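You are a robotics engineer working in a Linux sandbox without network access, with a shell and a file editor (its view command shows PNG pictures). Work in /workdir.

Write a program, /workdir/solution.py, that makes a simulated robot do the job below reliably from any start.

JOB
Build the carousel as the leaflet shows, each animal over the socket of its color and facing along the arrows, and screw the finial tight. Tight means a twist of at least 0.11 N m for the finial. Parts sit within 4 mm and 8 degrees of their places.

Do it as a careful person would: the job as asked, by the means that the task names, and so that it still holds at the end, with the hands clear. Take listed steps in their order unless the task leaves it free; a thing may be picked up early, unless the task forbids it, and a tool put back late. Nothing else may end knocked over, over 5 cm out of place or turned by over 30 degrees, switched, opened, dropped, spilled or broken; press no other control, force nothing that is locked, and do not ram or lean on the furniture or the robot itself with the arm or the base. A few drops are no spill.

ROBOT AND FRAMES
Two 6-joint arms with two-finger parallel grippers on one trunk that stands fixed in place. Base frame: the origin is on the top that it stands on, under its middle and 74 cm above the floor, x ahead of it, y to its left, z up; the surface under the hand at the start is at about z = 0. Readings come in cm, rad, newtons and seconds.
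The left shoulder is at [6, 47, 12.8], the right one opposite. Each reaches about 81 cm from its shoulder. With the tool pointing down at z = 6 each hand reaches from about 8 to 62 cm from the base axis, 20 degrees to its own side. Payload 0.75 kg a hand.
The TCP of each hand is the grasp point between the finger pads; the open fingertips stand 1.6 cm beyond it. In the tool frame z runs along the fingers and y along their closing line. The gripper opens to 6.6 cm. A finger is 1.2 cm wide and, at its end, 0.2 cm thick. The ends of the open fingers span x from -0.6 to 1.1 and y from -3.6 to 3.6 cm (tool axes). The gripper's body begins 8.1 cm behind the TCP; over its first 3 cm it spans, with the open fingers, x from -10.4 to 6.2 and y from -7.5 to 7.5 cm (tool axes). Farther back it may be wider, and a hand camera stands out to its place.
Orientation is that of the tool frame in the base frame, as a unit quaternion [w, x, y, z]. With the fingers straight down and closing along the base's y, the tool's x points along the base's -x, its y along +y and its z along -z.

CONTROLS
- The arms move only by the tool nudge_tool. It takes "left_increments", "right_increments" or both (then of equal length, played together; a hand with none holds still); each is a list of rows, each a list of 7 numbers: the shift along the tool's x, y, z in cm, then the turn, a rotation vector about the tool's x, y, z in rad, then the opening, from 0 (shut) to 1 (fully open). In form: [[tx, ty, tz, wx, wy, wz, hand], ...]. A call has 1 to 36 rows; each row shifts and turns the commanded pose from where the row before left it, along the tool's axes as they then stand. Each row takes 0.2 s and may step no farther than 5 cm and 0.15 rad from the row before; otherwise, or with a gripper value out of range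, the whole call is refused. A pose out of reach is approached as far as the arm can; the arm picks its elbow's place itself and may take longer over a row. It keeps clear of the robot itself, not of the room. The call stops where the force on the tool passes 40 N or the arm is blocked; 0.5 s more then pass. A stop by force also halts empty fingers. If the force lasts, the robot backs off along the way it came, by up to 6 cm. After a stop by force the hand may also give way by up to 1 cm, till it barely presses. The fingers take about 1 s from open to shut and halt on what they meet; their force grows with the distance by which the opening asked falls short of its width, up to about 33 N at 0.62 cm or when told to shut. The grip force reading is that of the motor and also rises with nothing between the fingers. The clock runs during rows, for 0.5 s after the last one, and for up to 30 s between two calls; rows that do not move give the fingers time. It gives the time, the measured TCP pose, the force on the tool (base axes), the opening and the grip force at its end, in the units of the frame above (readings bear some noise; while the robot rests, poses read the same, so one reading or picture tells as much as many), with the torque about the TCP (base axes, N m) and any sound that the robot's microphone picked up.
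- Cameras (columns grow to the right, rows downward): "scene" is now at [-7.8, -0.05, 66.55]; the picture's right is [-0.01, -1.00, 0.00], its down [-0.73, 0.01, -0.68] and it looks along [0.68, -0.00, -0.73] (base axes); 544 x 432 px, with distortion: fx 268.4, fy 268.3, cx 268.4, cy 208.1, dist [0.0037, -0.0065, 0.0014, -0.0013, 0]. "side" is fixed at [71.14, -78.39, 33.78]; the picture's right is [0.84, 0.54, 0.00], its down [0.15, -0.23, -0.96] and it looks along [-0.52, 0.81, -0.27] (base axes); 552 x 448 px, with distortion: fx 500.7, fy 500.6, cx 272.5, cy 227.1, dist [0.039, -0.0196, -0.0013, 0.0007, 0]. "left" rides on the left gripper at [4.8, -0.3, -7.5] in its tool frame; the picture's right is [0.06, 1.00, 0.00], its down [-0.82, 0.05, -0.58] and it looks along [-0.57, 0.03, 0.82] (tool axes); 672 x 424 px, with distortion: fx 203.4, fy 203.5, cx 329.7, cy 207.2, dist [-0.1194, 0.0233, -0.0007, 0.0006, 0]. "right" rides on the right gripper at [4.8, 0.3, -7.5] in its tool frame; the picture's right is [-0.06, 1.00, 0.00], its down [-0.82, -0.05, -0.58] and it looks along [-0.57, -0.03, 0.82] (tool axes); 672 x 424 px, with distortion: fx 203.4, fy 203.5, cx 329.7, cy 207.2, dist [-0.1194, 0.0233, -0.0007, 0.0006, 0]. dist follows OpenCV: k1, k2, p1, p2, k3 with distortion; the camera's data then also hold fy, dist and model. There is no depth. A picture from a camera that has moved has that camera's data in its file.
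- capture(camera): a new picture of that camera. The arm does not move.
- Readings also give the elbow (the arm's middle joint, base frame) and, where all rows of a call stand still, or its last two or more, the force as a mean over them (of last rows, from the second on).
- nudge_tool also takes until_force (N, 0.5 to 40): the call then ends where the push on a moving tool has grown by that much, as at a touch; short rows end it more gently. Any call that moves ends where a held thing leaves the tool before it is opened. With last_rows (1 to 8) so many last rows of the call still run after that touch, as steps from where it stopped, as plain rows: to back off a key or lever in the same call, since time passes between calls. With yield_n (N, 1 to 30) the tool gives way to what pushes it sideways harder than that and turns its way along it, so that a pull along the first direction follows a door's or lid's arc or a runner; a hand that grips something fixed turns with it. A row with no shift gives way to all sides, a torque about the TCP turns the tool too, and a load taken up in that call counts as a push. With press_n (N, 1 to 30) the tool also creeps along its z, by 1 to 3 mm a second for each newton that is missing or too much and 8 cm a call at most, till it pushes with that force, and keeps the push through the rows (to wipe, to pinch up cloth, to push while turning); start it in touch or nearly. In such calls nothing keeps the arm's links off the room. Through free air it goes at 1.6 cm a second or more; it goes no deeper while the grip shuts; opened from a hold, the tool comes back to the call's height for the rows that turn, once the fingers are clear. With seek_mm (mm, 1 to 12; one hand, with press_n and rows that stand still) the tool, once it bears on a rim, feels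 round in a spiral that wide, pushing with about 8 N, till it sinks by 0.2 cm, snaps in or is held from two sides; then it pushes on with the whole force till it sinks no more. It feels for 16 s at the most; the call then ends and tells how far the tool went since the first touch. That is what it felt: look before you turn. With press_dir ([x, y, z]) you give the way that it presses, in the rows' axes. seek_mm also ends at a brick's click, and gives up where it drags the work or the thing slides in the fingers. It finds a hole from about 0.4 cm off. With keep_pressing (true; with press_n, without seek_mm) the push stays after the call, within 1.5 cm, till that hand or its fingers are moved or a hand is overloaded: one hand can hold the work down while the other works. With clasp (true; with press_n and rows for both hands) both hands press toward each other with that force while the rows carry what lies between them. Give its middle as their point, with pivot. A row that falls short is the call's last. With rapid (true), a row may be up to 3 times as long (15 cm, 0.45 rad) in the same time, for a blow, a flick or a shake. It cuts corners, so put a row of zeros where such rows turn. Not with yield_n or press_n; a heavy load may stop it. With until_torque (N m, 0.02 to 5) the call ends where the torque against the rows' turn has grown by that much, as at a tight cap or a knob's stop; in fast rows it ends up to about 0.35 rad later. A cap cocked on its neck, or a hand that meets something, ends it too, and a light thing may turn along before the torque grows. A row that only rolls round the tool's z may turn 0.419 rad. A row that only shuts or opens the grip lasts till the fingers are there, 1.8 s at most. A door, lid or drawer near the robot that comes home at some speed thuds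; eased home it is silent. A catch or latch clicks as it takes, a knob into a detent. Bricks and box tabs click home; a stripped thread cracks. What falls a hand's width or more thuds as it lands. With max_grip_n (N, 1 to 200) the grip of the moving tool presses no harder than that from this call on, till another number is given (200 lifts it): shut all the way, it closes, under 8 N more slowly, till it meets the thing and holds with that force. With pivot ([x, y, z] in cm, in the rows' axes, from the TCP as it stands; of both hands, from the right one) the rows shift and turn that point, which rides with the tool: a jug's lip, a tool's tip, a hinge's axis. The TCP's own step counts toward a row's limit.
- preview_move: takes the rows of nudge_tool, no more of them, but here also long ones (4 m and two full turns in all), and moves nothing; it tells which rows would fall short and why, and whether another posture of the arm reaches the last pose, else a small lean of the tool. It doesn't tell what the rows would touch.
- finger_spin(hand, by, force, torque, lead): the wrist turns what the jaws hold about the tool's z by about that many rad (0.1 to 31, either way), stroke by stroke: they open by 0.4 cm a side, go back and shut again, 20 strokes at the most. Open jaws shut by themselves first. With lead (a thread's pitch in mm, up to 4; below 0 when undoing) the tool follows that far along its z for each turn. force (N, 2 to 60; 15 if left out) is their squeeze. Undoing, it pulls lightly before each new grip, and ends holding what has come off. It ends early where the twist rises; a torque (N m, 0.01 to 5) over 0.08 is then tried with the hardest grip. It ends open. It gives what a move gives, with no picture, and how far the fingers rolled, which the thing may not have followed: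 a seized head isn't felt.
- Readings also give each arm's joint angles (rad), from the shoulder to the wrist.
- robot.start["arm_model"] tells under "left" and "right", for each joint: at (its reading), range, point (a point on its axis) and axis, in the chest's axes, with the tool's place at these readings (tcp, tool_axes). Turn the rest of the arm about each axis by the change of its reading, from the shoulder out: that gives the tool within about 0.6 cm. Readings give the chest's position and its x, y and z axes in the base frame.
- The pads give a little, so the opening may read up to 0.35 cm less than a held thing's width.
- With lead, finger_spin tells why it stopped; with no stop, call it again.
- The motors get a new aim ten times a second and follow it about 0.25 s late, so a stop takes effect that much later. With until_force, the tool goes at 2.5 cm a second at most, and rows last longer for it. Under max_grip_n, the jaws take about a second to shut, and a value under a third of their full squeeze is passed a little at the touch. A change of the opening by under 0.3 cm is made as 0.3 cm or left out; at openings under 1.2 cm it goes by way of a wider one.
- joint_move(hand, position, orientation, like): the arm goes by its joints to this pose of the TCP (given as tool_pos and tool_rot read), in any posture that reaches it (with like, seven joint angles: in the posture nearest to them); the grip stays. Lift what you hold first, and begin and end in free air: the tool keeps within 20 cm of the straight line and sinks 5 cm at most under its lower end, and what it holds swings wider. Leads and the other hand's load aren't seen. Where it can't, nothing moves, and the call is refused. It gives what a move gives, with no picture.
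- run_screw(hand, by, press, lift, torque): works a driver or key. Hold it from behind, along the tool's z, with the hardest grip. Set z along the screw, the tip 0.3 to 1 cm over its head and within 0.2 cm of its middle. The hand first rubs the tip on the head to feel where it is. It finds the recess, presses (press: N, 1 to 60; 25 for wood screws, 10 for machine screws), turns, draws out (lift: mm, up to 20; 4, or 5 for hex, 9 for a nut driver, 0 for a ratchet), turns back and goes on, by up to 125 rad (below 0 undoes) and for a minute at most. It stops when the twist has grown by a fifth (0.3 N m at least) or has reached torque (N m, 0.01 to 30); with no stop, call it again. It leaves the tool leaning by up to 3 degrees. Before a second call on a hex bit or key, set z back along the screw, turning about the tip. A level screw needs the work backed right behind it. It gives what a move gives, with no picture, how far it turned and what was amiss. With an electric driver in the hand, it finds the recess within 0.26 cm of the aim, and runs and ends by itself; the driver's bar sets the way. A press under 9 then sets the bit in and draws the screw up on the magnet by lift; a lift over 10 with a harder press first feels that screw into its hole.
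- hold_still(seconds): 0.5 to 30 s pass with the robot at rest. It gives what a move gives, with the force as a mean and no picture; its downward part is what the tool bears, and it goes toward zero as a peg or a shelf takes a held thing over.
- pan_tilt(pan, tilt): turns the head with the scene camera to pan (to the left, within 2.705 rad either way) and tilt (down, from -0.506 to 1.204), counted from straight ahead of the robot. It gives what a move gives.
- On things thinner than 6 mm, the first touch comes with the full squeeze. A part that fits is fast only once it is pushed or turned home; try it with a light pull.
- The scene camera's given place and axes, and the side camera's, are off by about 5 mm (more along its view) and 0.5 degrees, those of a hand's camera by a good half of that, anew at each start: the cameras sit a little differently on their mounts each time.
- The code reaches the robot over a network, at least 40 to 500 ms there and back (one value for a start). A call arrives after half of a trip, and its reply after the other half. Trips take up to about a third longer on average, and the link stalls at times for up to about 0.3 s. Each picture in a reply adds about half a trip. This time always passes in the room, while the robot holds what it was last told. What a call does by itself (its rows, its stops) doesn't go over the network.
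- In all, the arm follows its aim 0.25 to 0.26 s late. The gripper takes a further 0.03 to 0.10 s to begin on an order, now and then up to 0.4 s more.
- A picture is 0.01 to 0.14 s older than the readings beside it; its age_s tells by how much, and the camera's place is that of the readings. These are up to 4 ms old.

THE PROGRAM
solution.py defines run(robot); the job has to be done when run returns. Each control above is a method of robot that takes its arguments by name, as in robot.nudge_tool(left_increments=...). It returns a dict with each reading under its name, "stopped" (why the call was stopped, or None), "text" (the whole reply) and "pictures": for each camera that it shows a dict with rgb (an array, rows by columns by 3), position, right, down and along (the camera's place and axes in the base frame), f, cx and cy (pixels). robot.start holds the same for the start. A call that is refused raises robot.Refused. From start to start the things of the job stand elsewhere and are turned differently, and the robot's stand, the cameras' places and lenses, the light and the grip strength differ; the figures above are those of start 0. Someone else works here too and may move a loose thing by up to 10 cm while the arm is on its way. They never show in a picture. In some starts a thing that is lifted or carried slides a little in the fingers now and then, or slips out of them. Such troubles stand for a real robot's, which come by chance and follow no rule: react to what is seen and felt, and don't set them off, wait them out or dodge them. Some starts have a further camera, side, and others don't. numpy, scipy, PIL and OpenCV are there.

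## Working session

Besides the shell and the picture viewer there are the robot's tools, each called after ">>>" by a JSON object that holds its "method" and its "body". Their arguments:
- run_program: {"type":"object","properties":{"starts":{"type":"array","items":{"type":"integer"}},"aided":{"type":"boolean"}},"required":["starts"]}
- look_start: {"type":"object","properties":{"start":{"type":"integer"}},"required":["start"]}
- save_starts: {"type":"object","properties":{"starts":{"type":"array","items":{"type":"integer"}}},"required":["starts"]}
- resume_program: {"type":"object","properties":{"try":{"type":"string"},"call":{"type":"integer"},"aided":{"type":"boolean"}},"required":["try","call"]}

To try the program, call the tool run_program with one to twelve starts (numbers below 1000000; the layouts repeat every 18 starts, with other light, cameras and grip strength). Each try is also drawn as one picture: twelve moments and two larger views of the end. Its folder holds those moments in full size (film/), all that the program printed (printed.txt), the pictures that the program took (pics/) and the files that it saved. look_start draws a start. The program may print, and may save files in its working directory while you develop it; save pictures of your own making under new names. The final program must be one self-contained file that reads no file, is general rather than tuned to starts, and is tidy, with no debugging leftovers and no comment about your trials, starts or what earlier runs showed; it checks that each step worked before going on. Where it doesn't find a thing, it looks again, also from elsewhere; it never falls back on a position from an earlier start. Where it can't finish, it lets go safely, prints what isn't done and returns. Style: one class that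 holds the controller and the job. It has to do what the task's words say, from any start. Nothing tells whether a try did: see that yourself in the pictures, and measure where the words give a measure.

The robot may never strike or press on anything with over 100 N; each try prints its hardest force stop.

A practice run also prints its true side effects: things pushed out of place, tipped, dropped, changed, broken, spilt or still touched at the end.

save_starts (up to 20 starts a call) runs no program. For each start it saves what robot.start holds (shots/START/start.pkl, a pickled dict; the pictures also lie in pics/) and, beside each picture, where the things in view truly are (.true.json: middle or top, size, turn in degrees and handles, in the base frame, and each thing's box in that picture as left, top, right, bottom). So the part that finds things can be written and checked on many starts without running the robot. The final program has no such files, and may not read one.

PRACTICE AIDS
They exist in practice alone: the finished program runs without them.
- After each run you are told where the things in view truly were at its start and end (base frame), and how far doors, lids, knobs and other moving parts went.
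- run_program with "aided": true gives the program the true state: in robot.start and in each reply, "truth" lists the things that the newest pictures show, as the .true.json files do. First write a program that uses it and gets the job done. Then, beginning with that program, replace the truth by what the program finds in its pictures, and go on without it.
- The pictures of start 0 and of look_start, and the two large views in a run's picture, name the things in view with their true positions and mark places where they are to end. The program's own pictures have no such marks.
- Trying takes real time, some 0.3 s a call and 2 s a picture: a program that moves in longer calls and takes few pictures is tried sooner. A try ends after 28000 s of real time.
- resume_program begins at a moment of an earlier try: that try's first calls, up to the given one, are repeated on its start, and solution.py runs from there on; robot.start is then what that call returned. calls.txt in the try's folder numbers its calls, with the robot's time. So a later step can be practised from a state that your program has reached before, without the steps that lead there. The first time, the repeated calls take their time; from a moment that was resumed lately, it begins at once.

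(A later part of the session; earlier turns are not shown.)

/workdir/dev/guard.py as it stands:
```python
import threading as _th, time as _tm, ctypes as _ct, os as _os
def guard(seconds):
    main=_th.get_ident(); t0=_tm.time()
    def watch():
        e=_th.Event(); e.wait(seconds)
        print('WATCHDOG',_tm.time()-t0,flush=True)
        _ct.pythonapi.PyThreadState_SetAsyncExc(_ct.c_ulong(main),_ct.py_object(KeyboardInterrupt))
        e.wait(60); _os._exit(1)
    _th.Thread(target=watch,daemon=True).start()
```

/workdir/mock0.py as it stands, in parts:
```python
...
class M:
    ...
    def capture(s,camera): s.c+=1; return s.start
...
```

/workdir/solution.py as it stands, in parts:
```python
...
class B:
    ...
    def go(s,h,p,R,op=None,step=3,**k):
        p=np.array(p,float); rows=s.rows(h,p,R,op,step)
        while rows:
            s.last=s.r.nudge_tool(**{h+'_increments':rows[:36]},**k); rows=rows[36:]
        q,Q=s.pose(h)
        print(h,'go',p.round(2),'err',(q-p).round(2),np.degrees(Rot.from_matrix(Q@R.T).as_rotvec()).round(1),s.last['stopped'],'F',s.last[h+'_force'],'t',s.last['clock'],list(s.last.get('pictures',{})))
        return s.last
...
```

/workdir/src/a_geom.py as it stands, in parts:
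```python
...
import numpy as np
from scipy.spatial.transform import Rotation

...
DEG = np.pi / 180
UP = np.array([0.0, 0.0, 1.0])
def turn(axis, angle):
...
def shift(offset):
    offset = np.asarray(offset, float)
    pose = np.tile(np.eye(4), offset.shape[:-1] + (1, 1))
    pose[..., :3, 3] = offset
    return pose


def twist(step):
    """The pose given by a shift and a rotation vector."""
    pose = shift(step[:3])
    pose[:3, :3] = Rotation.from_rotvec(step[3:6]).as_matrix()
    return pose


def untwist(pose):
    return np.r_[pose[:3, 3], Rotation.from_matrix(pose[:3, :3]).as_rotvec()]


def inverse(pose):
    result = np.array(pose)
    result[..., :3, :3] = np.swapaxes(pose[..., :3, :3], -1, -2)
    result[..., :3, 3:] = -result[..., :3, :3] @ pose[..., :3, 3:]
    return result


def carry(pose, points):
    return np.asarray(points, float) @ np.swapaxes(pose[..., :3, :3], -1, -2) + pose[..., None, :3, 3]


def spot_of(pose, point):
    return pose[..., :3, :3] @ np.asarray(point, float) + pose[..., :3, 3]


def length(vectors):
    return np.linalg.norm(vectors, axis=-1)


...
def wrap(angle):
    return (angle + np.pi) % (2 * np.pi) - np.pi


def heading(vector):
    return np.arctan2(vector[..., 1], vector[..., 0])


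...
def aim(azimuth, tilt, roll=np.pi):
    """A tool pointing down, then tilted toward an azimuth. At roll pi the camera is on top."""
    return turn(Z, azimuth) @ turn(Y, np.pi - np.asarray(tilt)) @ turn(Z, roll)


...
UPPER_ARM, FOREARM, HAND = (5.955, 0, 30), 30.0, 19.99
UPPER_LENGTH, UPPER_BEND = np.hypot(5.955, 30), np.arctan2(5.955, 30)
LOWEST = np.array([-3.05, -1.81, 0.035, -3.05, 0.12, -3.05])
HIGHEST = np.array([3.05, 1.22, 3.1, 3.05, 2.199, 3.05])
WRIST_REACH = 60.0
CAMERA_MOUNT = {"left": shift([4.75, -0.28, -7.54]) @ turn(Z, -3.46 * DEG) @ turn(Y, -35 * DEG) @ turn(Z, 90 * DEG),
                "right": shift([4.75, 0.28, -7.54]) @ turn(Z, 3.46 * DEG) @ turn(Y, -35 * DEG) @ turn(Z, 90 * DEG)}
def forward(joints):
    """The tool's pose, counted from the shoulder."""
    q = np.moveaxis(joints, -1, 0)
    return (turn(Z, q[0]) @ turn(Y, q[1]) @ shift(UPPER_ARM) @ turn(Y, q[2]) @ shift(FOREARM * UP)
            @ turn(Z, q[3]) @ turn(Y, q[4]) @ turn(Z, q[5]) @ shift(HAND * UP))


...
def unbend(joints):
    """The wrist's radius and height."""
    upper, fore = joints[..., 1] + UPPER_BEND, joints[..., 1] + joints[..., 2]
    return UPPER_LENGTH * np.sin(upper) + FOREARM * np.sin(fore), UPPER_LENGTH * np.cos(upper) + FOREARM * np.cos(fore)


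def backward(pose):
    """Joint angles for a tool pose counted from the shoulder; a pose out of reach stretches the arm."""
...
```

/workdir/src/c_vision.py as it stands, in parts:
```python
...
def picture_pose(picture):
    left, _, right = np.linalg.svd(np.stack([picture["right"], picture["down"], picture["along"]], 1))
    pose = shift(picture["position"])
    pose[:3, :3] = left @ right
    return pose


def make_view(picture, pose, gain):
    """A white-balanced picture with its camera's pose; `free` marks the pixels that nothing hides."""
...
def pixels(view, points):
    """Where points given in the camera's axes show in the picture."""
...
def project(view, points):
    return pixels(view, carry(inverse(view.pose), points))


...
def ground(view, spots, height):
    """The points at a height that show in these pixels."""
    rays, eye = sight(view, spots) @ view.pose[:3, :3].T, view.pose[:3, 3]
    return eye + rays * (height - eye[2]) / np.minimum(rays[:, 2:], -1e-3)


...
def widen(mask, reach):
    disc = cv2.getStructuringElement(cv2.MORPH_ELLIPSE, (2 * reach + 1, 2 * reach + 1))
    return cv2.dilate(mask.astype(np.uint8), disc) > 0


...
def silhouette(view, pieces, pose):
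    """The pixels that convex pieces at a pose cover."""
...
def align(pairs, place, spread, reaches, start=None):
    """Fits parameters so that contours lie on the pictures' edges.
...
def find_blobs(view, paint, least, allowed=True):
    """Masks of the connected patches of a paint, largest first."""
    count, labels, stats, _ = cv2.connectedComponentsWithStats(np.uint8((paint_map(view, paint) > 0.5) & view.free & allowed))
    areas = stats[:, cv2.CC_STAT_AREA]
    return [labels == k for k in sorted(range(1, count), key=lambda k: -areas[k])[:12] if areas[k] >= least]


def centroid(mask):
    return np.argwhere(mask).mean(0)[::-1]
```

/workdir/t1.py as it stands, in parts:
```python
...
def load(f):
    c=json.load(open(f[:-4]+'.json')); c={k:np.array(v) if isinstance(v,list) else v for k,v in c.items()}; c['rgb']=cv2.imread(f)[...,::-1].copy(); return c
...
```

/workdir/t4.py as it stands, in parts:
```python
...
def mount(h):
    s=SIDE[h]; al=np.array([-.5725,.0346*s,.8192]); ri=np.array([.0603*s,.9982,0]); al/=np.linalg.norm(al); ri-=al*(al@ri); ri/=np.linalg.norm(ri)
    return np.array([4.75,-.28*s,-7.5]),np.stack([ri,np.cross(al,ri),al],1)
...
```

```bash
cd /workdir && find runs -name '*.pkl' | head; python3 - <<'E'
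exec(open('src/a_geom.py').read())
import pickle,glob
for f in glob.glob('runs/00[3-6]*/log.pkl'):
  L=pickle.load(open(f,'rb'))
  last=None; o=[]
  for r in L:
    if 'left_tool_pos' in r: last=r
    elif 'left' in r['pictures'] and last:
        c=r['pictures']['left']; q=last['left_tool_rot']; R=Rotation.from_quat(q[1:]+q[:1]).as_matrix()
        o.append(np.r_[R.T@(np.array(c['position'])-last['left_tool_pos']),R.T@c['along']])
  if o: o=np.array(o); print(f,len(o),o.mean(0).round(4),o.std(0).round(4))
E
```

```text
runs/006_start2/log.pkl
runs/002_start0/log.pkl
runs/003_start0/log.pkl
runs/006_start7/log.pkl
runs/005_start3/log.pkl
runs/006_start8/log.pkl
runs/005_start0/log.pkl
runs/006_start13/log.pkl
runs/006_start7/log.pkl 3 [ 4.7823 -0.2874 -7.5083 -0.5709  0.0353  0.8203] [0.0396 0.0275 0.0359 0.0026 0.0009 0.0018]
runs/005_start3/log.pkl 3 [ 4.7378 -0.2609 -7.5421 -0.5741  0.0344  0.818 ] [0.0311 0.0134 0.0126 0.0003 0.0005 0.0002]
runs/006_start8/log.pkl 6 [ 4.7716 -0.2824 -7.4932 -0.574   0.0346  0.8181] [0.0389 0.0121 0.0332 0.0011 0.0008 0.0008]
runs/005_start0/log.pkl 3 [ 4.7349 -0.2626 -7.5235 -0.5732  0.0345  0.8187] [0.0255 0.0134 0.0057 0.0008 0.0004 0.0006]
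runs/006_start13/log.pkl 9 [ 4.7227 -0.2946 -7.5315 -0.5738  0.0338  0.8183] [0.0177 0.014  0.0222 0.0008 0.001  0.0005]
```

```bash
cd /workdir && cat > src/b_parts.py <<'E'
# ------------------------------------------------------------------- the kit
# The world's origin lies on the table under the mast, with the axes of the work board.
# A part's origin is the lower end of its bore, with z along the bore and x toward an animal's nose.

BOARD_TOP, BASE_TOP, MAST_TOP = 1.2, 2.6, 19.9
SOCKET_CIRCLE, SOCKET_TOP = 5.8, 2.0
SOCKET_PAINTS = ("blue", "pink", "green", "yellow")


def lathe(profile, middle=(0, 0, 0), sides=28):
    """The corners of a convex turned piece, from (radius, height) pairs."""
    angles = np.arange(sides) * 2 * np.pi / sides
    return np.array([(r * np.cos(a), r * np.sin(a), z) for r, z in profile for a in angles]) + middle


def barrel(radius, height, chamfer):
    return lathe([(radius - chamfer, 0), (radius, chamfer), (radius, height - chamfer), (radius - chamfer, height)])


def slab(profile, thickness=1.6):
    return np.array([(x, y, z) for x, z in profile for y in (-thickness / 2, thickness / 2)])


def block(low, high):
    return np.array(list(product(*zip(low, high))), float)


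def solid(corners, rounded=False, pose=np.eye(4)):
    """The box or upright cylinder around some corners, for keeping clear of them."""
    low, high = corners.min(0), corners.max(0)
    return SimpleNamespace(pose=pose @ shift((low + high) / 2), half=(high - low) / 2, rounded=rounded)


def make_shape(name, coats, grip=None, rounded=True, two_ended=False):
    """`coats` lists the convex pieces by paint; `grip` is the width between the pads and its heights."""
    pieces = [piece for coat in coats.values() for piece in coat]
    corners = np.concatenate(pieces)
    return SimpleNamespace(name=name, coats=coats, paint=next(iter(coats)), pieces=pieces, corners=corners,
                           middle=(corners.min(0) + corners.max(0)) / 2, height=corners[:, 2].max(),
                           radius=length(corners[:, :2]).max(), grip=grip, rounded=rounded, two_ended=two_ended)


def animal(name, paint, heights, *profiles):
    return make_shape(name, {paint: [slab(p) for p in profiles]}, (1.6, heights), rounded=False)


def socket_spot(paint):
    return spot_of(turn(Z, SOCKET_PAINTS.index(paint) * np.pi / 2), (SOCKET_CIRCLE, 0, 0))


BOARD = make_shape("board", {"board": [block((-12, -42, BOARD_TOP), (19, 42, BOARD_TOP))]})
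BASE = make_shape("base", {"purple": [lathe([(8.5, BOARD_TOP), (8.5, BASE_TOP)], sides=64)]})
MAST = make_shape("mast", {"": [lathe([(0.4, BASE_TOP), (0.4, MAST_TOP)])]})
WASHER = make_shape("washer", {"yellow": [barrel(1.6, 0.4, 0.02)]}, (3.2, (0.2,)), two_ended=True)
PLATFORM = make_shape("platform", {"wood": [lathe([(8.2, 0), (8.2, 0.6)], sides=64), lathe([(1.4, 0.6), (1.4, 3.0)])],
                                   **{paint: [lathe([(0.95, 0.6), (0.95, SOCKET_TOP)], socket_spot(paint))]
                                      for paint in SOCKET_PAINTS}}, (2.8, (2.1,)))
TEAL_DRUM = make_shape("teal drum", {"teal": [barrel(1.5, 3.6, 0.1)]}, (3.0, (1.8, 1.0, 2.6)), two_ended=True)
YELLOW_DRUM = make_shape("yellow drum", {"yellow": [barrel(1.5, 3.6, 0.1)]}, (3.0, (1.8, 1.0, 2.6)), two_ended=True)
POLE = make_shape("pole", {"white": [barrel(0.4, 9.2, 0.1)]}, (0.8, (4.6,)), two_ended=True)
SHORT_BEAD = make_shape("short bead", {"red": [barrel(0.95, 1.2, 0.1)]}, (1.9, (0.6,)), two_ended=True)
LONG_BEAD = make_shape("long bead", {"purple": [barrel(0.95, 2.8, 0.1)]}, (1.9, (1.4,)), two_ended=True)
CANOPY = make_shape("canopy", {"striped": [lathe([(8.8, 0), (8.8, 0.8), (1.3, 2.9)], sides=48),
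                                           lathe([(1.3, 2.9), (1.3, 4.2)])]}, (2.6, (3.6,)))
RING = make_shape("crown ring", {"blue": [barrel(1.4, 1.2, 0.1)]}, (2.8, (0.6,)), two_ended=True)
FINIAL = make_shape("finial", {"orange": [lathe([(1.0, 0), (1.6, 0.7), (1.6, 1.9), (1.1, 2.7), (0.4, 3.0)])]}, (3.2, (1.3,)))
RABBIT = animal("rabbit", "pink", (1.3,),
                [(-1.9, 0), (1.6, 0), (1.65, 1.3), (0.6, 2.35), (-0.7, 2.4), (-1.7, 1.8), (-2.1, 1.2), (-2.1, 0.45)],
                [(0.6, 2.35), (1.65, 1.3), (2.35, 1.5), (2.45, 2.0), (2.25, 2.45), (1.9, 2.7), (0.95, 2.65)],
                [(0.95, 2.65), (1.9, 2.7), (1.55, 3.9), (1.1, 3.9)],
                [(-2.1, 1.2), (-2.65, 1.1), (-2.65, 0.6), (-2.1, 0.45)])
DUCK = animal("duck", "yellow", (1.2,),
              [(-1.4, 0), (1.8, 0), (2.5, 0.65), (2.45, 1.55), (2.0, 2.1), (-0.7, 2.1), (-2.15, 0.8)],
              [(0.9, 2.1), (2.0, 2.1), (2.85, 2.85), (2.0, 3.65), (1.25, 3.7), (0.85, 3.25)],
              [(-0.7, 2.1), (-1.95, 2.55), (-2.45, 2.4), (-2.15, 0.8)])
WHALE = animal("whale", "blue", (1.4,),
               [(-1.1, 0), (1.75, 0), (2.35, 0.65), (2.3, 1.9), (1.75, 2.65), (0.55, 2.8), (-0.75, 2.3), (-1.5, 1.75), (-2.15, 0.6)],
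               [(-1.5, 1.75), (-1.8, 2.1), (-2.7, 3.0), (-2.6, 1.75), (-2.15, 0.6)],
               [(-1.8, 2.1), (-1.4, 3.1), (-2.3, 2.6)])
SNAIL = animal("snail", "green", (1.4,),
               [(-1.1, 0.6), (1.4, 0.6), (1.4, 1.7), (1.0, 2.5), (0.3, 2.95), (-0.5, 2.9), (-1.15, 2.2), (-1.25, 1.2)],
               [(-1.6, 0), (2.4, 0), (2.7, 0.45), (2.65, 1.3), (1.4, 1.3), (-1.1, 0.6)],
               [(2.65, 1.3), (3.05, 1.6), (2.95, 2.15), (2.5, 2.35), (2.0, 2.1), (1.85, 1.3)])
RACK_SPOTS = [(x, 36.5, BOARD_TOP) for x in (-5.5, 0.5, 6.5, 12.5)]
FIXTURES = [solid(block((-12, -42, -1), (19, 42, BOARD_TOP))), solid(BASE.corners, True), solid(MAST.corners, True),
            solid(block((-8, 35.3, 0), (15, 37.7, 3.2))), solid(block((-9.3, 11.7, 0), (-7.7, 13.3, 2.0))),
            solid(block((0, -21, -0.5), (30, 22, 0)), pose=shift([20.8, 0, 0]) @ turn(Y, -60 * DEG)),
            *(solid(block((8.3, -2, 0), (9.6, 2, 2.2)), pose=turn(Z, k * np.pi / 2 + np.pi / 4)) for k in range(4))]

# ---------------------------------------------------------------- the gripper

# sections of a finger: z, x from and to, y from and to (counted from half the opening)
FINGER = np.array([(-8.0, -2.5, 2.8, 0.7, 3.0), (-6.0, -2.5, 2.8, 0.7, 2.6), (-4.0, -1.9, 2.1, 0.55, 1.8),
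                   (-2.0, -1.25, 1.6, 0.3, 1.1), (0.0, -0.6, 1.1, 0.05, 0.4), (1.6, -0.25, 0.9, 0.0, 0.22)])
WIDEST = 6.6


def finger_balls():
    balls = []
    for z in (1.48, 0.9, 0.3, -0.4, -1.2, -2.1, -3.1, -4.2, -5.5, -7.0):
        back, front, inner, outer = (np.interp(z, FINGER[:, 0], FINGER[:, k]) for k in range(1, 5))
        radius = (outer - inner) / 2
        count = 3 if z > 0.5 else 4
        balls += [(x, inner + radius, z, radius) for x in np.linspace(back + radius, front - radius, count)]
    return np.array(balls)


FINGER_BALLS = finger_balls()
BODY_BALLS = np.array([(x, y, -9.8, 2.1) for x in (-1.6, 1.6) for y in np.linspace(-6.1, 6.1, 6)]
                      + [(4.8, y, z, 1.6) for y in (-0.4, 0.4) for z in (-7.7, -9.5)]
                      + [(x, y, z, 1.6) for x in (-7, -10.1) for y in (-1.1, 1.1) for z in (-10.5, -12.6)]
                      + [(-4.5, 0, -12, 2.5)] + [(0, 0, z, 4.2) for z in (-13, -16.5, -20)])


def hand_balls(opening):
    """Balls (x, y, z, radius) that cover the gripper."""
    finger = FINGER_BALLS + [0, opening / 2, 0, 0]
    return np.concatenate([finger, finger * [1, -1, 1, 1], BODY_BALLS])


def finger_pieces(opening):
    rings = [np.array([(x, y + opening / 2, z) for x in (back, front) for y in (inner, outer)])
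             for z, back, front, inner, outer in FINGER]
    return [np.concatenate(pair) * [1, side, 1] for pair in zip(rings, rings[1:]) for side in (1, -1)]


def distance(solids, points, horizon=9.0):
    """How far points are from the table and the solids, up to a horizon."""
    flat = points.reshape(-1, 3)
    nearest = np.minimum(flat[:, 2], horizon)
    low, high = flat.min(0), flat.max(0)
    for body in solids:
        middle, extent = body.pose[:3, 3], np.abs(body.pose[:3, :3]) @ body.half + horizon
        if np.all((middle + extent > low) & (middle - extent < high)):
            near = np.flatnonzero(np.all(np.abs(flat - middle) < extent, 1))
            local = np.abs((flat[near] - middle) @ body.pose[:3, :3])
            gaps = np.c_[length(local[:, :2]), local[:, 2]] - body.half[::2] if body.rounded else local - body.half
            nearest[near] = np.minimum(nearest[near], length(np.maximum(gaps, 0)) + np.minimum(gaps.max(1), 0))
    return nearest.reshape(points.shape[:-1])


E
cat > src/d_motion.py <<'E'
# ---------------------------------------------------------------- the builder

PLAY = np.array([0.0035, 0.013, 0.008, 0.006, 0.006, 0.006])
PARKED = np.array([0.0, -0.75, 2.15, 0.0, 1.3, 0.0])
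# target on the board (y toward the arm's side), azimuth from the arm's own (toward its side), tilt, roll
CALIBRATION_VIEWS = (((4, 33), 0, 5, 0), ((4, 28), 0, 25, 80), ((0, 0), 0, 15, 0), ((0, 0), 0, 35, 90),
                     ((0, 0), 25, 40, 180), ((0, 0), -25, 40, 180), ((0, 0), 0, 30, -90), ((-6, 14), 0, 0, -40))


class Setback(Exception):
    """A step went wrong in a way that a fresh look and another try may mend."""


class CarouselBuilder:
    """Holds the arms' controller, what is known of the scene, and the job."""

    def __init__(self, robot):
        self.robot = robot
        self.arms = [SimpleNamespace(name=name, side=side, shoulder=shift([6, 47 * side, 12.8]), base=None,
                                     offsets=np.zeros(6), mount=CAMERA_MOUNT[name], gain=np.ones(3), opening=WIDEST,
                                     sag=np.array([0, 0, 0.01, 0, 0, 0]), load=None, parked=False)
                     for name, side in (("left", 1), ("right", -1))]
        self.read(robot.start)
        for arm in self.arms:
            arm.base, arm.command = arm.shoulder, arm.reading
        self.fixtures, self.things = [], []
        self.head_gain = np.ones(3)

    # ---- moving the arms

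    def read(self, reply):
        for arm in self.arms:
            w, x, y, z = reply[arm.name + "_tool_rot"]
            pose = shift(reply[arm.name + "_tool_pos"])
            pose[:3, :3] = Rotation.from_quat([x, y, z, w]).as_matrix()
            arm.reading = backward(inverse(arm.shoulder) @ pose)
            arm.joints = arm.reading + arm.offsets
            arm.width = reply[arm.name + "_width"]
        return reply

    @staticmethod
    def tool(arm, joints=None):
        return arm.base @ forward(arm.joints if joints is None else joints)

    @staticmethod
    def solve(arm, poses):
        """Joint angles for tool poses, and how far each stays within the arm's limits (below 0: outside)."""
        local = inverse(arm.base) @ poses
        joints = backward(local)
        joints[..., 5] = wrap(joints[..., 5] - arm.offsets[5]) + arm.offsets[5]
        read = joints - arm.offsets
        room = np.minimum(read - LOWEST, HIGHEST - read).min(-1)
        room = np.minimum(room, (read[..., 2] - UPPER_BEND - 0.2) / 2)
        return joints, np.minimum(room, (WRIST_REACH - length(spot_of(local, -HAND * UP))) / 10)

    def drive(self, arm, commands, speed, rests=0, **options):
        """Sends joint commands as rows of tool steps, at most `speed` cm each."""
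        corners = np.vstack([arm.command, commands])
        marks = np.linspace(0, len(corners) - 1, 40 * len(corners))
        dense = np.stack([np.interp(marks, np.arange(len(corners)), column) for column in corners.T], 1)
        poses = forward(dense)
        turns = np.arccos(np.clip((np.einsum("nij,nij->n", poses[1:, :3, :3], poses[:-1, :3, :3]) - 1) / 2, -1, 1))
        effort = np.max([length(np.diff(poses[:, :3, 3], axis=0)) / speed, turns / min(0.14, 0.07 * speed),
                         np.abs(np.diff(dense, axis=0)).max(1) / 0.16], 0)
        effort = np.r_[0, np.cumsum(effort + 1e-9)]
        marks = np.linspace(0, effort[-1], int(effort[-1]) + 2)
        waypoints = np.stack([np.interp(marks, effort, column) for column in dense.T], 1)
        self.play(arm, np.vstack([waypoints[1:], np.tile(corners[-1], (rests, 1))]), **options)

    def play(self, arm, commands, **options):
        """Sends joint commands, one a row."""
        arm.parked = False
        for first in range(0, len(commands), 36):
            poses = forward(np.vstack([arm.command, commands[first:first + 36]]))
            rows = [[*map(float, untwist(step)), float(arm.opening / WIDEST)] for step in inverse(poses[:-1]) @ poses[1:]]
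            reply = self.read(self.robot.nudge_tool(**{arm.name + "_increments": rows}, **options))
            arm.command = commands[first + len(rows) - 1]
            if reply["stopped"] or np.abs(wrap(arm.reading - arm.command)).max() > 0.15:
                arm.command = arm.reading
                raise Setback(f"the {arm.name} arm stopped: {reply['stopped']}")

    def glide(self, arm, path, speed=1.0, rests=0, free=True):
        """Follows joint angles, leading each joint by its play; in free air, also learns how the joints sag."""
        reached, command, ways, commands = arm.joints, arm.command, np.zeros(6), []
        for goal in np.atleast_2d(path):
            moving = np.abs(goal - reached) > 0.0012
            ways = np.where(moving, np.sign(goal - reached), ways)
            command = np.where(moving, goal - arm.offsets - arm.sag + ways * PLAY, command)
            reached = np.where(moving, goal, reached)
            commands.append(np.clip(command, LOWEST, HIGHEST))
        self.drive(arm, commands, speed, rests)
        if free:
            sag = np.clip(arm.reading - arm.command + ways * PLAY, -0.04, 0.04)
            arm.sag = np.where(ways != 0, sag, arm.sag)

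    def line(self, arm, goal, start=None):
        """Joint angles along the tool's straight way to a pose."""
        start = self.tool(arm) if start is None else start
        step = untwist(inverse(start) @ goal)
        count = int(length(step[:3]) / 1.5 + length(step[3:]) / 0.1) + 1
        path = self.solve(arm, np.array([start @ twist(step * k / count) for k in range(1, count + 1)]))[0]
        path[:, 5] = np.unwrap(np.r_[arm.joints[5], path[:, 5]])[1:]
        return path

    def slide(self, arm, goal, speed=1.0, tolerance=None):
        """Moves straight to a pose; with a tolerance, corrects until the tool is read there."""
        self.glide(arm, self.line(arm, goal), speed)
        for _ in range(4 if tolerance else 0):
            if length(self.tool(arm)[:3, 3] - goal[:3, 3]) < tolerance:
                break
            self.glide(arm, self.line(arm, goal)[-1])

    def grip(self, arm, opening, **options):
        arm.opening = float(np.clip(opening, 0, WIDEST))
        self.play(arm, np.tile(arm.command, (2, 1)), **options)

    # ---- keeping clear

    def solids(self, without=()):
        result = list(self.fixtures)
        for thing in self.things:
            if not any(thing is other for other in without):
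                result += [solid(piece, thing.shape.rounded, thing.pose) for piece in thing.shape.pieces]
        return result

    def clearance(self, arm, joints, balls, solids):
        """The least gap between the solids and the forearm or balls that ride with the tool."""
        poses = self.tool(arm, joints)
        elbow = spot_of(arm.base @ turn(Z, joints[..., 0]) @ turn(Y, joints[..., 1]), UPPER_ARM)
        wrist = spot_of(poses, -HAND * UP)
        forearm = wrist[..., None, :] + np.linspace(0.1, 0.7, 6)[:, None] * (elbow - wrist)[..., None, :]
        points = np.concatenate([carry(poses, balls[:, :3]), forearm], -2)
        return (distance(solids, points) - np.r_[balls[:, 3], np.full(6, 4.0)]).min(-1)

    def bulk(self, arm):
        """Balls that cover the gripper and what it holds."""
        if arm.load is None:
            return hand_balls(max(arm.opening, arm.width))
        shape = arm.load.shape
        points = np.concatenate([shape.middle + (shape.corners[::2] - shape.middle) * scale for scale in (1, 0.66, 0.33)])
        return np.vstack([hand_balls(arm.width), np.c_[carry(arm.hold, points), np.full(len(points), 0.1)]])

    def raised(self, arm, joints, rise, radius):
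        """Joint angles that lift the tool and draw the wrist in, turning the tool as little as can be."""
        now, height = unbend(joints)
        height = min(height + rise, 50)
        inward = now - min(now, radius, np.sqrt((WRIST_REACH - 1) ** 2 - height ** 2))
        step = spot_of(turn(Z, joints[0]), (-inward, 0, height - unbend(joints)[1]))
        result = joints + wrap(backward(shift(step) @ forward(joints)) - joints)
        return np.clip(result, LOWEST + arm.offsets + 0.03, HIGHEST + arm.offsets - 0.03)

    def travel(self, arm, goal, margin=2.0, tolerance=None):
        """Goes to joint angles by the lowest way that keeps a margin from everything."""
        for other in self.arms:
            if other is not arm and not other.parked:
                self.park(other)
        self.cross(arm, goal, margin)
        if tolerance and length(self.tool(arm)[:3, 3] - self.tool(arm, goal)[:3, 3]) > tolerance:
            self.slide(arm, self.tool(arm, goal), tolerance=tolerance)

    def cross(self, arm, goal, margin):
        balls, solids, ends = self.bulk(arm), self.solids([arm.load]), (arm.joints, goal)
        gaps = self.clearance(arm, np.array(ends), balls, solids)
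        tips = self.tool(arm, np.array(ends))[:, :3, 3]
        best = (-np.inf, None)
        for level, radius in ((0, 60), (10, 60), (16, 60), (24, 60), (29, 60), (24, 36), (34, 40), (40, 26)):
            way = [[self.raised(arm, end, max(0, level - tip[2]) * share, 60 + (radius - 60) * (share > 1 - 1e-6))
                    for share in (0.25, 0.5, 0.75, 1)] for end, tip in zip(ends, tips)]
            corners = [ends[0], *way[0], *way[1][::-1], goal] if level else ends
            path = np.concatenate([np.linspace(a, b, int(np.abs(b - a) @ [40, 40, 35, 12, 14, 8]) + 2)[1:]
                                   for a, b in zip(corners, corners[1:])])
            away = length(self.tool(arm, path)[:, None, :3, 3] - tips)
            needed = np.minimum(margin, (gaps - 0.25 + 0.12 * away).min(1))
            spare = (self.clearance(arm, path, balls, solids) - needed).min()
            best = max(best, (spare, path), key=lambda option: option[0])
            if spare >= 0:
                break
        self.glide(arm, best[1], speed=3.0 if arm.load else 4.0)

    def park(self, arm):
        self.cross(arm, PARKED, 3.0)
        arm.parked = True

    # ---- calibration

    def look(self, arm):
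        picture = self.robot.capture(camera=arm.name)["pictures"][arm.name]
        reading = backward(inverse(arm.shoulder) @ picture_pose(picture) @ inverse(CAMERA_MOUNT[arm.name]))
        return self.hand_view(arm, picture, reading, arm.width)

    def hand_view(self, arm, picture, reading, width):
        tool = self.tool(arm, reading + arm.offsets)
        view = make_view(picture, tool @ arm.mount, arm.gain)
        view.tool, view.reading = tool, reading
        view.fingers = silhouette(view, finger_pieces(width), tool)
        view.free = ~widen(view.fingers, 7)
        return view

    def viewpoint(self, arm, target, attitude, span, angle=14 * DEG):
        """Tool poses that show a target just beyond the fingertips, `span` from the camera."""
        ahead = arm.mount[:3, 3] + span * np.array([-np.sin(angle), 0, np.cos(angle)])
        return shift(target) @ attitude @ shift(-ahead)

    def bearing(self, arm, spot):
        return heading(np.asarray(spot)[..., :2] - arm.base[:2, 3])

    def find_board(self):
        """Finds the work board with the head camera and makes it the world's frame."""
        for pan, tilt in ((0, 1.0), (0, 0.8), (0.4, 0.9), (-0.4, 0.9)):
            self.robot.pan_tilt(pan=pan, tilt=tilt)
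            picture = self.robot.capture(camera="scene")["pictures"]["scene"]
            view = make_view(picture, picture_pose(picture), np.ones(3))
            for blob in find_blobs(view, "purple", 600)[:3]:
                guess = shift(np.r_[ground(view, [centroid(blob)], 2.2)[0, :2], 0])
                self.head_gain = self.balance([view], guess)
                view = make_view(picture, view.pose, self.head_gain)
                step, share = align([(view, BOARD), (view, BASE)],
                                    lambda x: [inverse(view.pose @ twist(x[3:])) @ guess @ twist([*x[:2], 0, 0, 0, x[2]])] * 2,
                                    [3, 3, 0.2] + [0.4] * 3 + [0.006] * 3, (16, 10, 6, 4, 3, 2))
                if share > 0.5:
                    return guess @ twist([*step[:2], 0, 0, 0, step[2]])
        raise Setback("the work board is not in view")

    @staticmethod
    def balance(views, board):
        """Color gains that give the board its own color."""
        samples = np.concatenate([view.picture["rgb"][silhouette(view, BOARD.pieces, board) & view.free][::7] for view in views])
        samples = samples[(np.ptp(samples, axis=1) < 0.4 * samples.max(1)) & (samples.max(1) < 185)]
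        return BOARD_COLOR * 255 / np.median(samples, 0)

    def calibrate(self, arm):
        """Finds the joints' offsets and the camera's true mount from pictures of the board."""
        views = []
        for (x, y), azimuth, tilt, roll in CALIBRATION_VIEWS:
            target = (x, y * arm.side, BASE_TOP)
            attitude = aim(self.bearing(arm, target) + azimuth * DEG * arm.side, (tilt + np.arange(0, 25, 4)) * DEG, roll * DEG)
            joints, room = self.solve(arm, self.viewpoint(arm, target, attitude, np.array(36 if y == 0 else 28)))
            usable = (room > 0.05) & (self.clearance(arm, joints, self.bulk(arm), self.solids()) > 4)
            if usable.any():
                self.travel(arm, joints[usable.argmax()], margin=5)
                views.append(self.look(arm))
        arm.gain = self.balance(views, np.eye(4))
        views = [self.hand_view(arm, view.picture, view.reading, arm.width) for view in views]
        readings, base = np.array([view.reading for view in views]), arm.base
        spread = np.r_[[0.04] * 6, 0.8, 0.8, 0.25, [0.002] * 3, [0.3] * 3, [0.006] * 3]

        def cameras(x):
            return base @ twist(x[6:12]) @ forward(readings + x[:6]) @ CAMERA_MOUNT[arm.name] @ twist(x[12:])

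        values = np.zeros(len(spread))
        for _ in range(3):
            marks = {}
            for k, (view, camera) in enumerate(zip(views, cameras(values))):
                view.pose = camera
                expected, blobs = silhouette(view, BASE.pieces, np.eye(4)) & view.free, find_blobs(view, "purple", 2500)
                if blobs and 0.6 < blobs[0].sum() / max(1, expected.sum()) < 1.6:
                    marks[k] = project(view, [BASE.middle])[0] + centroid(blobs[0]) - centroid(expected)
            if len(marks) < 3:
                raise Setback(f"the {arm.name} camera does not show the base")
            values = least_squares(lambda x: np.r_[x / spread, np.concatenate(
                [pixels(views[k], spot_of(inverse(cameras(x)[k]), BASE.middle)) - mark for k, mark in marks.items()]) / 3],
                values, loss="soft_l1").x
        values, share = align([(view, shape) for view in views for shape in (BOARD, BASE)],
                              lambda x: np.repeat(inverse(cameras(x)), 2, 0), spread, (14, 9, 6, 4, 3, 2, 2), values)
        if share < 0.45:
            raise Setback(f"the {arm.name} camera's pictures do not fit the board")
        arm.offsets, arm.base = values[:6], base @ twist(values[6:12])
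        arm.mount, arm.joints = CAMERA_MOUNT[arm.name] @ twist(values[12:]), arm.reading + values[:6]
        return share

    def prepare(self):
        """Clears the view, finds the board and calibrates both arms."""
        for arm in self.arms:
            self.slide(arm, shift([-3, 0, 32 - self.tool(arm)[2, 3]]) @ self.tool(arm), speed=4)
            self.glide(arm, [np.r_[0, arm.joints[1:]], PARKED], speed=4)
            arm.parked = True
        to_world = inverse(self.find_board())
        self.fixtures = FIXTURES + [solid(lathe([(6, 0), (6, 3)]), True, to_world),
                                    solid(block((-8, -3, 0), (3, 3, 70)), False, to_world)]
        for arm in self.arms:
            arm.base = to_world @ arm.shoulder
            self.fixtures.append(solid(lathe([(12, -12.8), (12, -10.5)]), True, arm.base))
            self.fixtures.append(solid(lathe([(7.5, -12.8), (7.5, 3)]), True, arm.base))
        for arm in self.arms:
            self.calibrate(arm)

E
sed -i 's/^from scipy.spatial.transform import Rotation/from scipy.optimize import least_squares\nfrom scipy.spatial.transform import Rotation/' src/a_geom.py
cat > dev/harness.py <<'E'

# ---- dev harness
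import pickle as _pk, traceback as _tb
np.set_printoptions(precision=2, suppress=True, linewidth=200)
class Tap:
    def __init__(s, r): s.r = r; s.log = []; s.start = r.start; s.Refused = r.Refused; s.last = r.start
    def __getattr__(s, a):
        def f(**k):
            try: x = getattr(s.r, a)(**k)
            except s.Refused as e:
                s.log.append((a, k, str(e))); print('REFUSED', a, e); raise
            y = dict(x); y['pictures'] = {n: {u: v for u, v in c.items() if u != 'rgb'} for n, c in x.get('pictures', {}).items()}
            s.log.append((a, k, y))
            if 'clock' in x and 'left_width' in x: s.last = x
            return x
        return f
def harness(robot, job, seconds):
    guard(seconds); t = Tap(robot)
    try: job(t)
    except BaseException: _tb.print_exc(file=__import__('sys').stdout)
    finally:
        if not hasattr(robot, 'offline'): _pk.dump((dict(robot.start, pictures={}), t.log), open('log.pkl', 'wb'))
        print('calls', len(t.log), 'clock', t.last.get('clock'), 'cpu', round(_tm.process_time()))
E
cat > build.py <<'E'
import sys,glob
core=''.join(open(f).read() for f in sorted(glob.glob('src/[a-y]_*.py')))
if len(sys.argv)>1:
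    open('solution.py','w').write(core+'\n'+open('dev/guard.py').read()+open('dev/harness.py').read()+open(sys.argv[1]).read())
else:
    open('solution.py','w').write(core+open('src/z_run.py').read())
E
cat > dev/e1.py <<'E'
def job(r):
    b = CarouselBuilder(r)
    cal = b.calibrate
    def c(arm):
        s = cal(arm)
        print(arm.name, 'share %.2f' % s, 'off', arm.offsets / DEG, 'base', arm.base[:3, 3], 'mount', untwist(inverse(CAMERA_MOUNT[arm.name]) @ arm.mount) * [10, 10, 10, 57, 57, 57], 'gain', arm.gain, 'sag', arm.sag * 1000)
    b.calibrate = c
    b.prepare()
    b.park(b.arms[1])
def run(robot): harness(robot, job, 600)
E
cat > replay.py <<'E'
"""Offline robots: Replay(run folder) feeds recorded replies; Ideal(start) moves perfectly and shows the start's pictures."""
import pickle,glob,cv2,numpy as np,json
from scipy.spatial.transform import Rotation as Rot
class Replay:
    offline=True
    class Refused(Exception): pass
    def __init__(s,d):
        s.d=d; s.start,s.log=pickle.load(open(d+'/log.pkl','rb')); s.i=0; s.files=sorted(f for f in glob.glob(d+'/pics/*.png') if '/000_' not in f); s.files.sort(key=lambda f:int(f.split('/')[-1].split('_')[0])); s.k=0
    def __getattr__(s,a):
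        def f(**k):
            if s.i>=len(s.log): raise KeyboardInterrupt('end of log')
            n,kk,x=s.log[s.i]
            if n!=a: raise KeyboardInterrupt('log differs at %d: %s vs %s'%(s.i,n,a))
            s.i+=1
            if isinstance(x,str): raise s.Refused(x)
            x=dict(x); P={}
            for c,p in x['pictures'].items():
                P[c]=dict(p,rgb=cv2.imread(s.files[s.k])[...,::-1].copy()); assert c in s.files[s.k]; s.k+=1
            x['pictures']=P
            return x
        return f
class Ideal:
    offline=True
    class Refused(Exception): pass
    def __init__(s,k):
        s.start=pickle.load(open(f'shots/{k}/start.pkl','rb')); s.now=dict(s.start); s.rows=0
        s.start['truth']=json.load(open(f'shots/{k}/pics/000_scene.true.json'))['things']
    def nudge_tool(s,**k):
        s.now=dict(s.now)
        for h in('left','right'):
            rows=k.get(h+'_increments')
            if not rows: continue
            assert 1<=len(rows)<=36
            q=s.now[h+'_tool_rot']; R=Rot.from_quat([*q[1:],q[0]]); p=np.array(s.now[h+'_tool_pos'])
            for r in rows:
                assert np.linalg.norm(r[:3])<=5 and np.linalg.norm(r[3:6])<=.15 and 0<=r[6]<=1,r
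                p=p+R.apply(r[:3]); R=R*Rot.from_rotvec(r[3:6]); s.rows+=1
            q=R.as_quat(); s.now[h+'_tool_pos']=list(p); s.now[h+'_tool_rot']=[q[3],*q[:3]]; s.now[h+'_width']=r[6]*6.6
        return s.now
    def __getattr__(s,a): return lambda **k: s.now
E
python3 build.py dev/e1.py && cat > t9.py <<'E'
from solution import *
from replay import *
for k in (0,6,9,13):
    r=Ideal(k); b=CarouselBuilder(r); n=[]
    b.look=lambda arm,L=b.look:(n.append((arm.name,b.tool(arm)[:3,3].round(0),arm.joints.round(1),r.rows)),L(arm))[1]
    def cal(arm,c=b.calibrate):
        try: c(arm)
        except Exception as e: print(repr(e))
    b.calibrate=cal
    b.prepare(); print(k,b.arms[0].base[:3,3],b.head_gain,len(n),r.rows)
    if k in (6,):
        for x in n: print(x)
print(b.tool(b.arms[0],PARKED))
E
timeout 300 python3 t9.py 2>&1 | grep -v Warn
```

```text
0 [-29.28  42.19  12.78] [0.76 0.86 0.95] 16 316
6 [-28.39  47.53  12.77] [1.05 1.14 1.17] 16 315
('left', array([ 1., 34., 22.]), array([-0.4, -0.2,  1.8, -0. ,  1.4, -0. ]), 48)
('left', array([-2., 34., 21.]), array([-0.4, -0.5,  2.2, -0. ,  1. ,  1.5]), 60)
('left', array([-5.,  9., 27.]), array([-1. ,  0.1,  1.3,  0. ,  1.5, -0. ]), 70)
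('left', array([-5., 16., 26.]), array([-0.9, -0.3,  1.9, -0.1,  0.9,  1.8]), 82)
('left', array([-12.,   7.,  26.]), array([-1.4, -0.1,  1.7,  0.6,  1.1,  2.2]), 92)
('left', array([-2., 15., 27.]), array([-0.7, -0.2,  1.8, -0.6,  1. , -2.2]), 133)
('left', array([-11.,  10.,  27.]), array([-1.2, -0.2,  1.7,  0.1,  1.1, -1.7]), 143)
('left', array([-8., 15., 22.]), array([-1. ,  0.1,  1.5, -0. ,  1.6, -0.7]), 151)
('right', array([  1., -35.,  22.]), array([ 0.4, -0.2,  1.8, -0. ,  1.4,  0. ]), 165)
('right', array([ -5., -31.,  20.]), array([ 0.6, -0.6,  2.2, -0. ,  1. ,  1.5]), 175)
('right', array([-5., -9., 27.]), array([ 1. ,  0.1,  1.3,  0. ,  1.5, -0. ]), 189)
('right', array([-12., -12.,  25.]), array([ 1.2, -0.3,  1.9, -0.1,  0.9,  1.8]), 201)
('right', array([-12.,  -8.,  26.]), array([ 1.4, -0.1,  1.7, -0.6,  1.1, -2.2]), 233)
('right', array([ -2., -15.,  27.]), array([ 0.7, -0.2,  1.8,  0.6,  1. ,  2.2]), 274)
('right', array([ -3., -13.,  26.]), array([ 0.9, -0.1,  1.7,  0.1,  1.1, -1.7]), 306)
('right', array([ -6., -16.,  23.]), array([ 0.9,  0. ,  1.5,  0. ,  1.6, -0.7]), 315)
9 [-23.92  47.62  12.82] [1.19 1.26 1.4 ] 16 321
13 [-23.65  47.04  12.82] [0.99 1.09 1.16] 16 318
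[[-0.9  -0.    0.43 -1.63]
 [-0.    1.    0.   47.09]
 [-0.43  0.   -0.9  25.86]
 [ 0.    0.    0.    1.  ]]
```

>>> {"method": "run_program", "body": {"starts": [0,3,6,13]}}

```text
start 0: the program ran to its end; ended at 93 s after 42 calls; force stops 0; side effects: none; picture: runs/007_start0/film.png
truly, at the start (base frame, cm): brass washer middle [26.0, 17.0, 2.2], turned -90.0 degrees; carousel platform middle [43.5, 26.5, 2.7], turned -70.0 degrees; column drum middle [51.8, 1.9, 3.0], turned 95.0 degrees; column drum middle [49.9, -2.6, 3.0], turned 5.0 degrees; striped canopy middle [40.7, -16.7, 3.3], turned 7.0 degrees; crown ring middle [54.5, -30.6, 1.2], turned 152.0 degrees; carousel pole middle [29.0, 41.0, 5.8], turned -90.0 degrees; short bead middle [24.3, -23.7, 1.8], turned -170.0 degrees; wooden duck middle [32.6, -35.2, 3.1], turned -50.0 degrees; carousel pole middle [35.0, 41.0, 5.8], turned -90.0 degrees; long bead middle [21.1, -7.0, 1.4], turned 125.0 degrees; wooden whale middle [29.5, 30.0, 2.8], turned 101.0 degrees; carousel pole middle [41.0, 41.0, 5.8], turned -90.0 degrees; short bead middle [46.8, -36.1, 1.8], turned -2.0 degrees; wooden rabbit middle [24.6, 39.3, 3.2], turned 97.0 degrees; carousel pole middle [47.0, 41.0, 5.8], turned -90.0 degrees
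truly, at the end (base frame, cm): brass washer middle [26.0, 17.0, 2.2], turned -90.0 degrees; carousel platform middle [43.5, 26.5, 2.7], turned -70.0 degrees; column drum middle [51.8, 1.9, 3.0], turned 95.0 degrees; column drum middle [49.9, -2.6, 3.0], turned 5.0 degrees; striped canopy middle [40.7, -16.7, 3.3], turned 7.0 degrees; crown ring middle [54.5, -30.6, 1.2], turned 152.0 degrees; carousel pole middle [29.0, 41.0, 5.8], turned -90.0 degrees; short bead middle [24.3, -23.7, 1.8], turned -170.0 degrees; wooden duck middle [32.6, -35.2, 3.1], turned -50.0 degrees; carousel pole middle [35.0, 41.0, 5.8], turned -90.0 degrees; long bead middle [21.1, -7.0, 1.4], turned 125.0 degrees; wooden whale middle [29.5, 30.0, 2.8], turned 101.0 degrees; carousel pole middle [41.0, 41.0, 5.8], turned -90.0 degrees; short bead middle [46.8, -36.1, 1.8], turned -2.0 degrees; wooden rabbit middle [24.6, 39.3, 3.2], turned 97.0 degrees; carousel pole middle [47.0, 41.0, 5.8], turned -90.0 degrees
left share 0.75 off [-0.21 -0.15  0.13  2.92 -1.56 -1.47] base [-29.17  42.16  12.68] mount [-1.62 -1.54 -1.11 -0.3   0.07  0.03] gain [0.72 0.77 0.83] sag [-0.05 -2.79  7.95 -3.64 -4.33  0.6 ]
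right share 0.71 off [-0.14 -0.88  0.13  2.19 -1.2   0.01] base [-28.99 -51.9   12.57] mount [-0.54 -0.71 -4.02  0.14  0.07  0.05] gain [0.88 0.96 1.05] sag [ 0.65  3.31  2.7  -7.19 -1.92  5.49]
calls 42 clock 92.8 cpu 3

start 3: the program ran to its end; ended at 88 s after 42 calls; force stops 0; side effects: none; picture: runs/007_start3/film.png
truly, at the start (base frame, cm): brass washer middle [26.0, 17.0, 2.2], turned -90.0 degrees; carousel platform middle [42.1, 25.1, 2.7], turned 93.0 degrees; column drum middle [52.3, -4.6, 3.0], turned 87.0 degrees; column drum middle [48.5, 3.5, 3.0], turned -96.0 degrees; striped canopy middle [43.5, -17.5, 3.3], turned -90.0 degrees; crown ring middle [46.9, -32.5, 1.8], turned -18.0 degrees; carousel pole middle [29.0, 41.0, 5.8], turned -90.0 degrees; short bead middle [16.9, -30.9, 0.6], turned 179.0 degrees; wooden duck middle [31.0, -30.1, 3.1], turned 169.0 degrees; carousel pole middle [35.0, 41.0, 5.8], turned -90.0 degrees; long bead middle [22.8, -27.3, 2.6], turned -139.0 degrees; wooden whale middle [20.8, -1.9, 1.6], turned 71.0 degrees; carousel pole middle [41.0, 41.0, 5.8], turned -90.0 degrees; short bead middle [41.9, -34.0, 1.8], turned -19.0 degrees; wooden rabbit middle [19.2, 41.1, 2.0], turned -133.0 degrees; carousel pole middle [47.0, 41.0, 5.8], turned -90.0 degrees
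truly, at the end (base frame, cm): brass washer middle [26.0, 17.0, 2.2], turned -90.0 degrees; carousel platform middle [42.1, 25.1, 2.7], turned 93.0 degrees; column drum middle [52.3, -4.6, 3.0], turned 87.0 degrees; column drum middle [48.5, 3.5, 3.0], turned -96.0 degrees; striped canopy middle [43.5, -17.5, 3.3], turned -90.0 degrees; crown ring middle [46.9, -32.5, 1.8], turned -18.0 degrees; carousel pole middle [29.0, 41.0, 5.8], turned -90.0 degrees; short bead middle [16.9, -30.9, 0.6], turned 179.0 degrees; wooden duck middle [31.0, -30.1, 3.1], turned 169.0 degrees; carousel pole middle [35.0, 41.0, 5.8], turned -90.0 degrees; long bead middle [22.8, -27.3, 2.6], turned -139.0 degrees; wooden whale middle [20.8, -1.9, 1.6], turned 71.0 degrees; carousel pole middle [41.0, 41.0, 5.8], turned -90.0 degrees; short bead middle [41.9, -34.0, 1.8], turned -19.0 degrees; wooden rabbit middle [19.2, 41.1, 2.0], turned -133.0 degrees; carousel pole middle [47.0, 41.0, 5.8], turned -90.0 degrees
left share 0.70 off [-0.13  0.43 -0.06  0.76 -0.14  2.33] base [-28.75  42.56  12.88] mount [ 2.8   2.67 -0.86 -0.3   0.14  0.12] gain [1.03 1.15 1.32] sag [ 0.57  2.25  4.41 -1.72  0.08  4.28]
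right share 0.73 off [ 0.09 -0.03 -0.2  -0.26  0.11  3.17] base [-28.59 -51.77  12.81] mount [ 0.97  0.65 -0.08  0.16 -0.07  0.03] gain [1.11 1.17 1.33] sag [ 0.72  7.46 -4.88 -5.57  8.51  7.17]
calls 42 clock 87.5 cpu 3

start 6: the program ran to its end; ended at 90 s after 42 calls; force stops 0; side effects: none; picture: runs/007_start6/film.png
truly, at the start (base frame, cm): brass washer middle [26.0, 12.0, 2.2], turned -90.0 degrees; carousel platform middle [43.5, 21.5, 2.7], turned -70.0 degrees; column drum middle [49.1, 5.4, 3.0], turned -13.0 degrees; column drum middle [48.5, -0.6, 3.0], turned 0.0 degrees; striped canopy middle [43.5, -22.5, 3.3], turned -90.0 degrees; crown ring middle [36.8, -43.3, 1.3], turned 20.0 degrees; carousel pole middle [29.0, 36.0, 5.8], turned -90.0 degrees; short bead middle [30.6, -31.3, 1.8], turned -4.0 degrees; wooden duck middle [20.0, -12.2, 0.8], turned -64.0 degrees; carousel pole middle [35.0, 36.0, 5.8], turned -90.0 degrees; long bead middle [20.4, -31.9, 1.4], turned 81.0 degrees; wooden whale middle [26.9, 43.9, 0.8], turned -21.0 degrees; carousel pole middle [41.0, 36.0, 5.8], turned -90.0 degrees; short bead middle [54.7, -39.5, 0.6], turned 166.0 degrees; wooden rabbit middle [17.9, 13.0, 2.0], turned 12.0 degrees; carousel pole middle [47.0, 36.0, 5.8], turned -90.0 degrees
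truly, at the end (base frame, cm): brass washer middle [26.0, 12.0, 2.2], turned -90.0 degrees; carousel platform middle [43.5, 21.5, 2.7], turned -70.0 degrees; column drum middle [49.1, 5.4, 3.0], turned -13.0 degrees; column drum middle [48.5, -0.6, 3.0], turned 0.0 degrees; striped canopy middle [43.5, -22.5, 3.3], turned -90.0 degrees; crown ring middle [36.8, -43.3, 1.3], turned 20.0 degrees; carousel pole middle [29.0, 36.0, 5.8], turned -90.0 degrees; short bead middle [30.6, -31.3, 1.8], turned -4.0 degrees; wooden duck middle [20.0, -12.2, 0.8], turned -64.0 degrees; carousel pole middle [35.0, 36.0, 5.8], turned -90.0 degrees; long bead middle [20.4, -31.9, 1.4], turned 81.0 degrees; wooden whale middle [26.9, 43.9, 0.8], turned -21.0 degrees; carousel pole middle [41.0, 36.0, 5.8], turned -90.0 degrees; short bead middle [54.7, -39.5, 0.6], turned 166.0 degrees; wooden rabbit middle [17.9, 13.0, 2.0], turned 12.0 degrees; carousel pole middle [47.0, 36.0, 5.8], turned -90.0 degrees
left share 0.77 off [-1.17 -0.07 -0.05  2.93  0.    1.08] base [-28.6   47.28  12.57] mount [2.83 1.69 0.02 0.03 0.4  0.27] gain [0.99 1.09 1.14] sag [-2.5   4.9   3.83 -3.26 -7.28 -1.93]
right share 0.75 off [ 0.12 -0.07 -0.49 -1.5   0.72  0.72] base [-28.64 -46.36  12.62] mount [ 5.2  -0.79  5.12  0.01  0.05 -0.01] gain [1.01 1.1  1.14] sag [ 4.53 -8.67  1.4  -8.36 -0.02  2.49]
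calls 42 clock 89.8 cpu 3

start 13: the program ran to its end; ended at 88 s after 43 calls; force stops 0; side effects: none; picture: runs/007_start13/film.png
truly, at the start (base frame, cm): brass washer middle [21.0, 12.0, 2.2], turned -90.0 degrees; carousel platform middle [38.5, 21.5, 2.7], turned -70.0 degrees; column drum middle [44.3, -8.8, 3.0], turned -67.0 degrees; column drum middle [45.8, 7.5, 3.0], turned 31.0 degrees; striped canopy middle [36.4, -21.3, 3.3], turned -88.0 degrees; crown ring middle [46.9, -39.7, 1.8], turned -59.0 degrees; carousel pole middle [24.0, 36.0, 5.8], turned -90.0 degrees; short bead middle [18.5, -16.2, 1.8], turned 165.0 degrees; wooden duck middle [28.7, -41.8, 3.1], turned -88.0 degrees; carousel pole middle [30.0, 36.0, 5.8], turned -90.0 degrees; long bead middle [23.9, -40.3, 2.6], turned -27.0 degrees; wooden whale middle [12.7, 4.2, 0.8], turned -104.0 degrees; carousel pole middle [36.0, 36.0, 5.8], turned -90.0 degrees; short bead middle [30.4, -34.7, 1.8], turned 2.0 degrees; wooden rabbit middle [22.3, 20.4, 3.2], turned -65.0 degrees; carousel pole middle [42.0, 36.0, 5.8], turned -90.0 degrees
truly, at the end (base frame, cm): brass washer middle [21.0, 12.0, 2.2], turned -90.0 degrees; carousel platform middle [38.5, 21.5, 2.7], turned -70.0 degrees; column drum middle [44.3, -8.8, 3.0], turned -67.0 degrees; column drum middle [45.8, 7.5, 3.0], turned 31.0 degrees; striped canopy middle [36.4, -21.3, 3.3], turned -88.0 degrees; crown ring middle [46.9, -39.7, 1.8], turned -59.0 degrees; carousel pole middle [24.0, 36.0, 5.8], turned -90.0 degrees; short bead middle [18.5, -16.2, 1.8], turned 165.0 degrees; wooden duck middle [28.7, -41.8, 3.1], turned -88.0 degrees; carousel pole middle [30.0, 36.0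, 5.8], turned -90.0 degrees; long bead middle [23.9, -40.3, 2.6], turned -27.0 degrees; wooden whale middle [12.7, 4.2, 0.8], turned -104.0 degrees; carousel pole middle [36.0, 36.0, 5.8], turned -90.0 degrees; short bead middle [30.4, -34.7, 1.8], turned 2.0 degrees; wooden rabbit middle [22.3, 20.4, 3.2], turned -65.0 degrees; carousel pole middle [42.0, 36.0, 5.8], turned -90.0 degrees
left share 0.77 off [-1.26 -0.11 -0.01  3.61  0.55 -1.59] base [-23.42  47.23  12.69] mount [0.86 1.88 2.79 0.18 0.28 0.14] gain [1.01 1.11 1.21] sag [ 0.68 -2.19  7.82  2.3  -8.18 -2.4 ]
right share 0.69 off [-0.73 -0.25  0.21  2.09 -2.61 -1.79] base [-24.35 -46.88  12.8 ] mount [ 2.1  -0.98  0.54 -0.19 -0.07 -0.13] gain [0.96 1.05 1.12] sag [  4.99   6.38  -2.38 -13.93   3.24   7.83]
calls 43 clock 88.0 cpu 3
```

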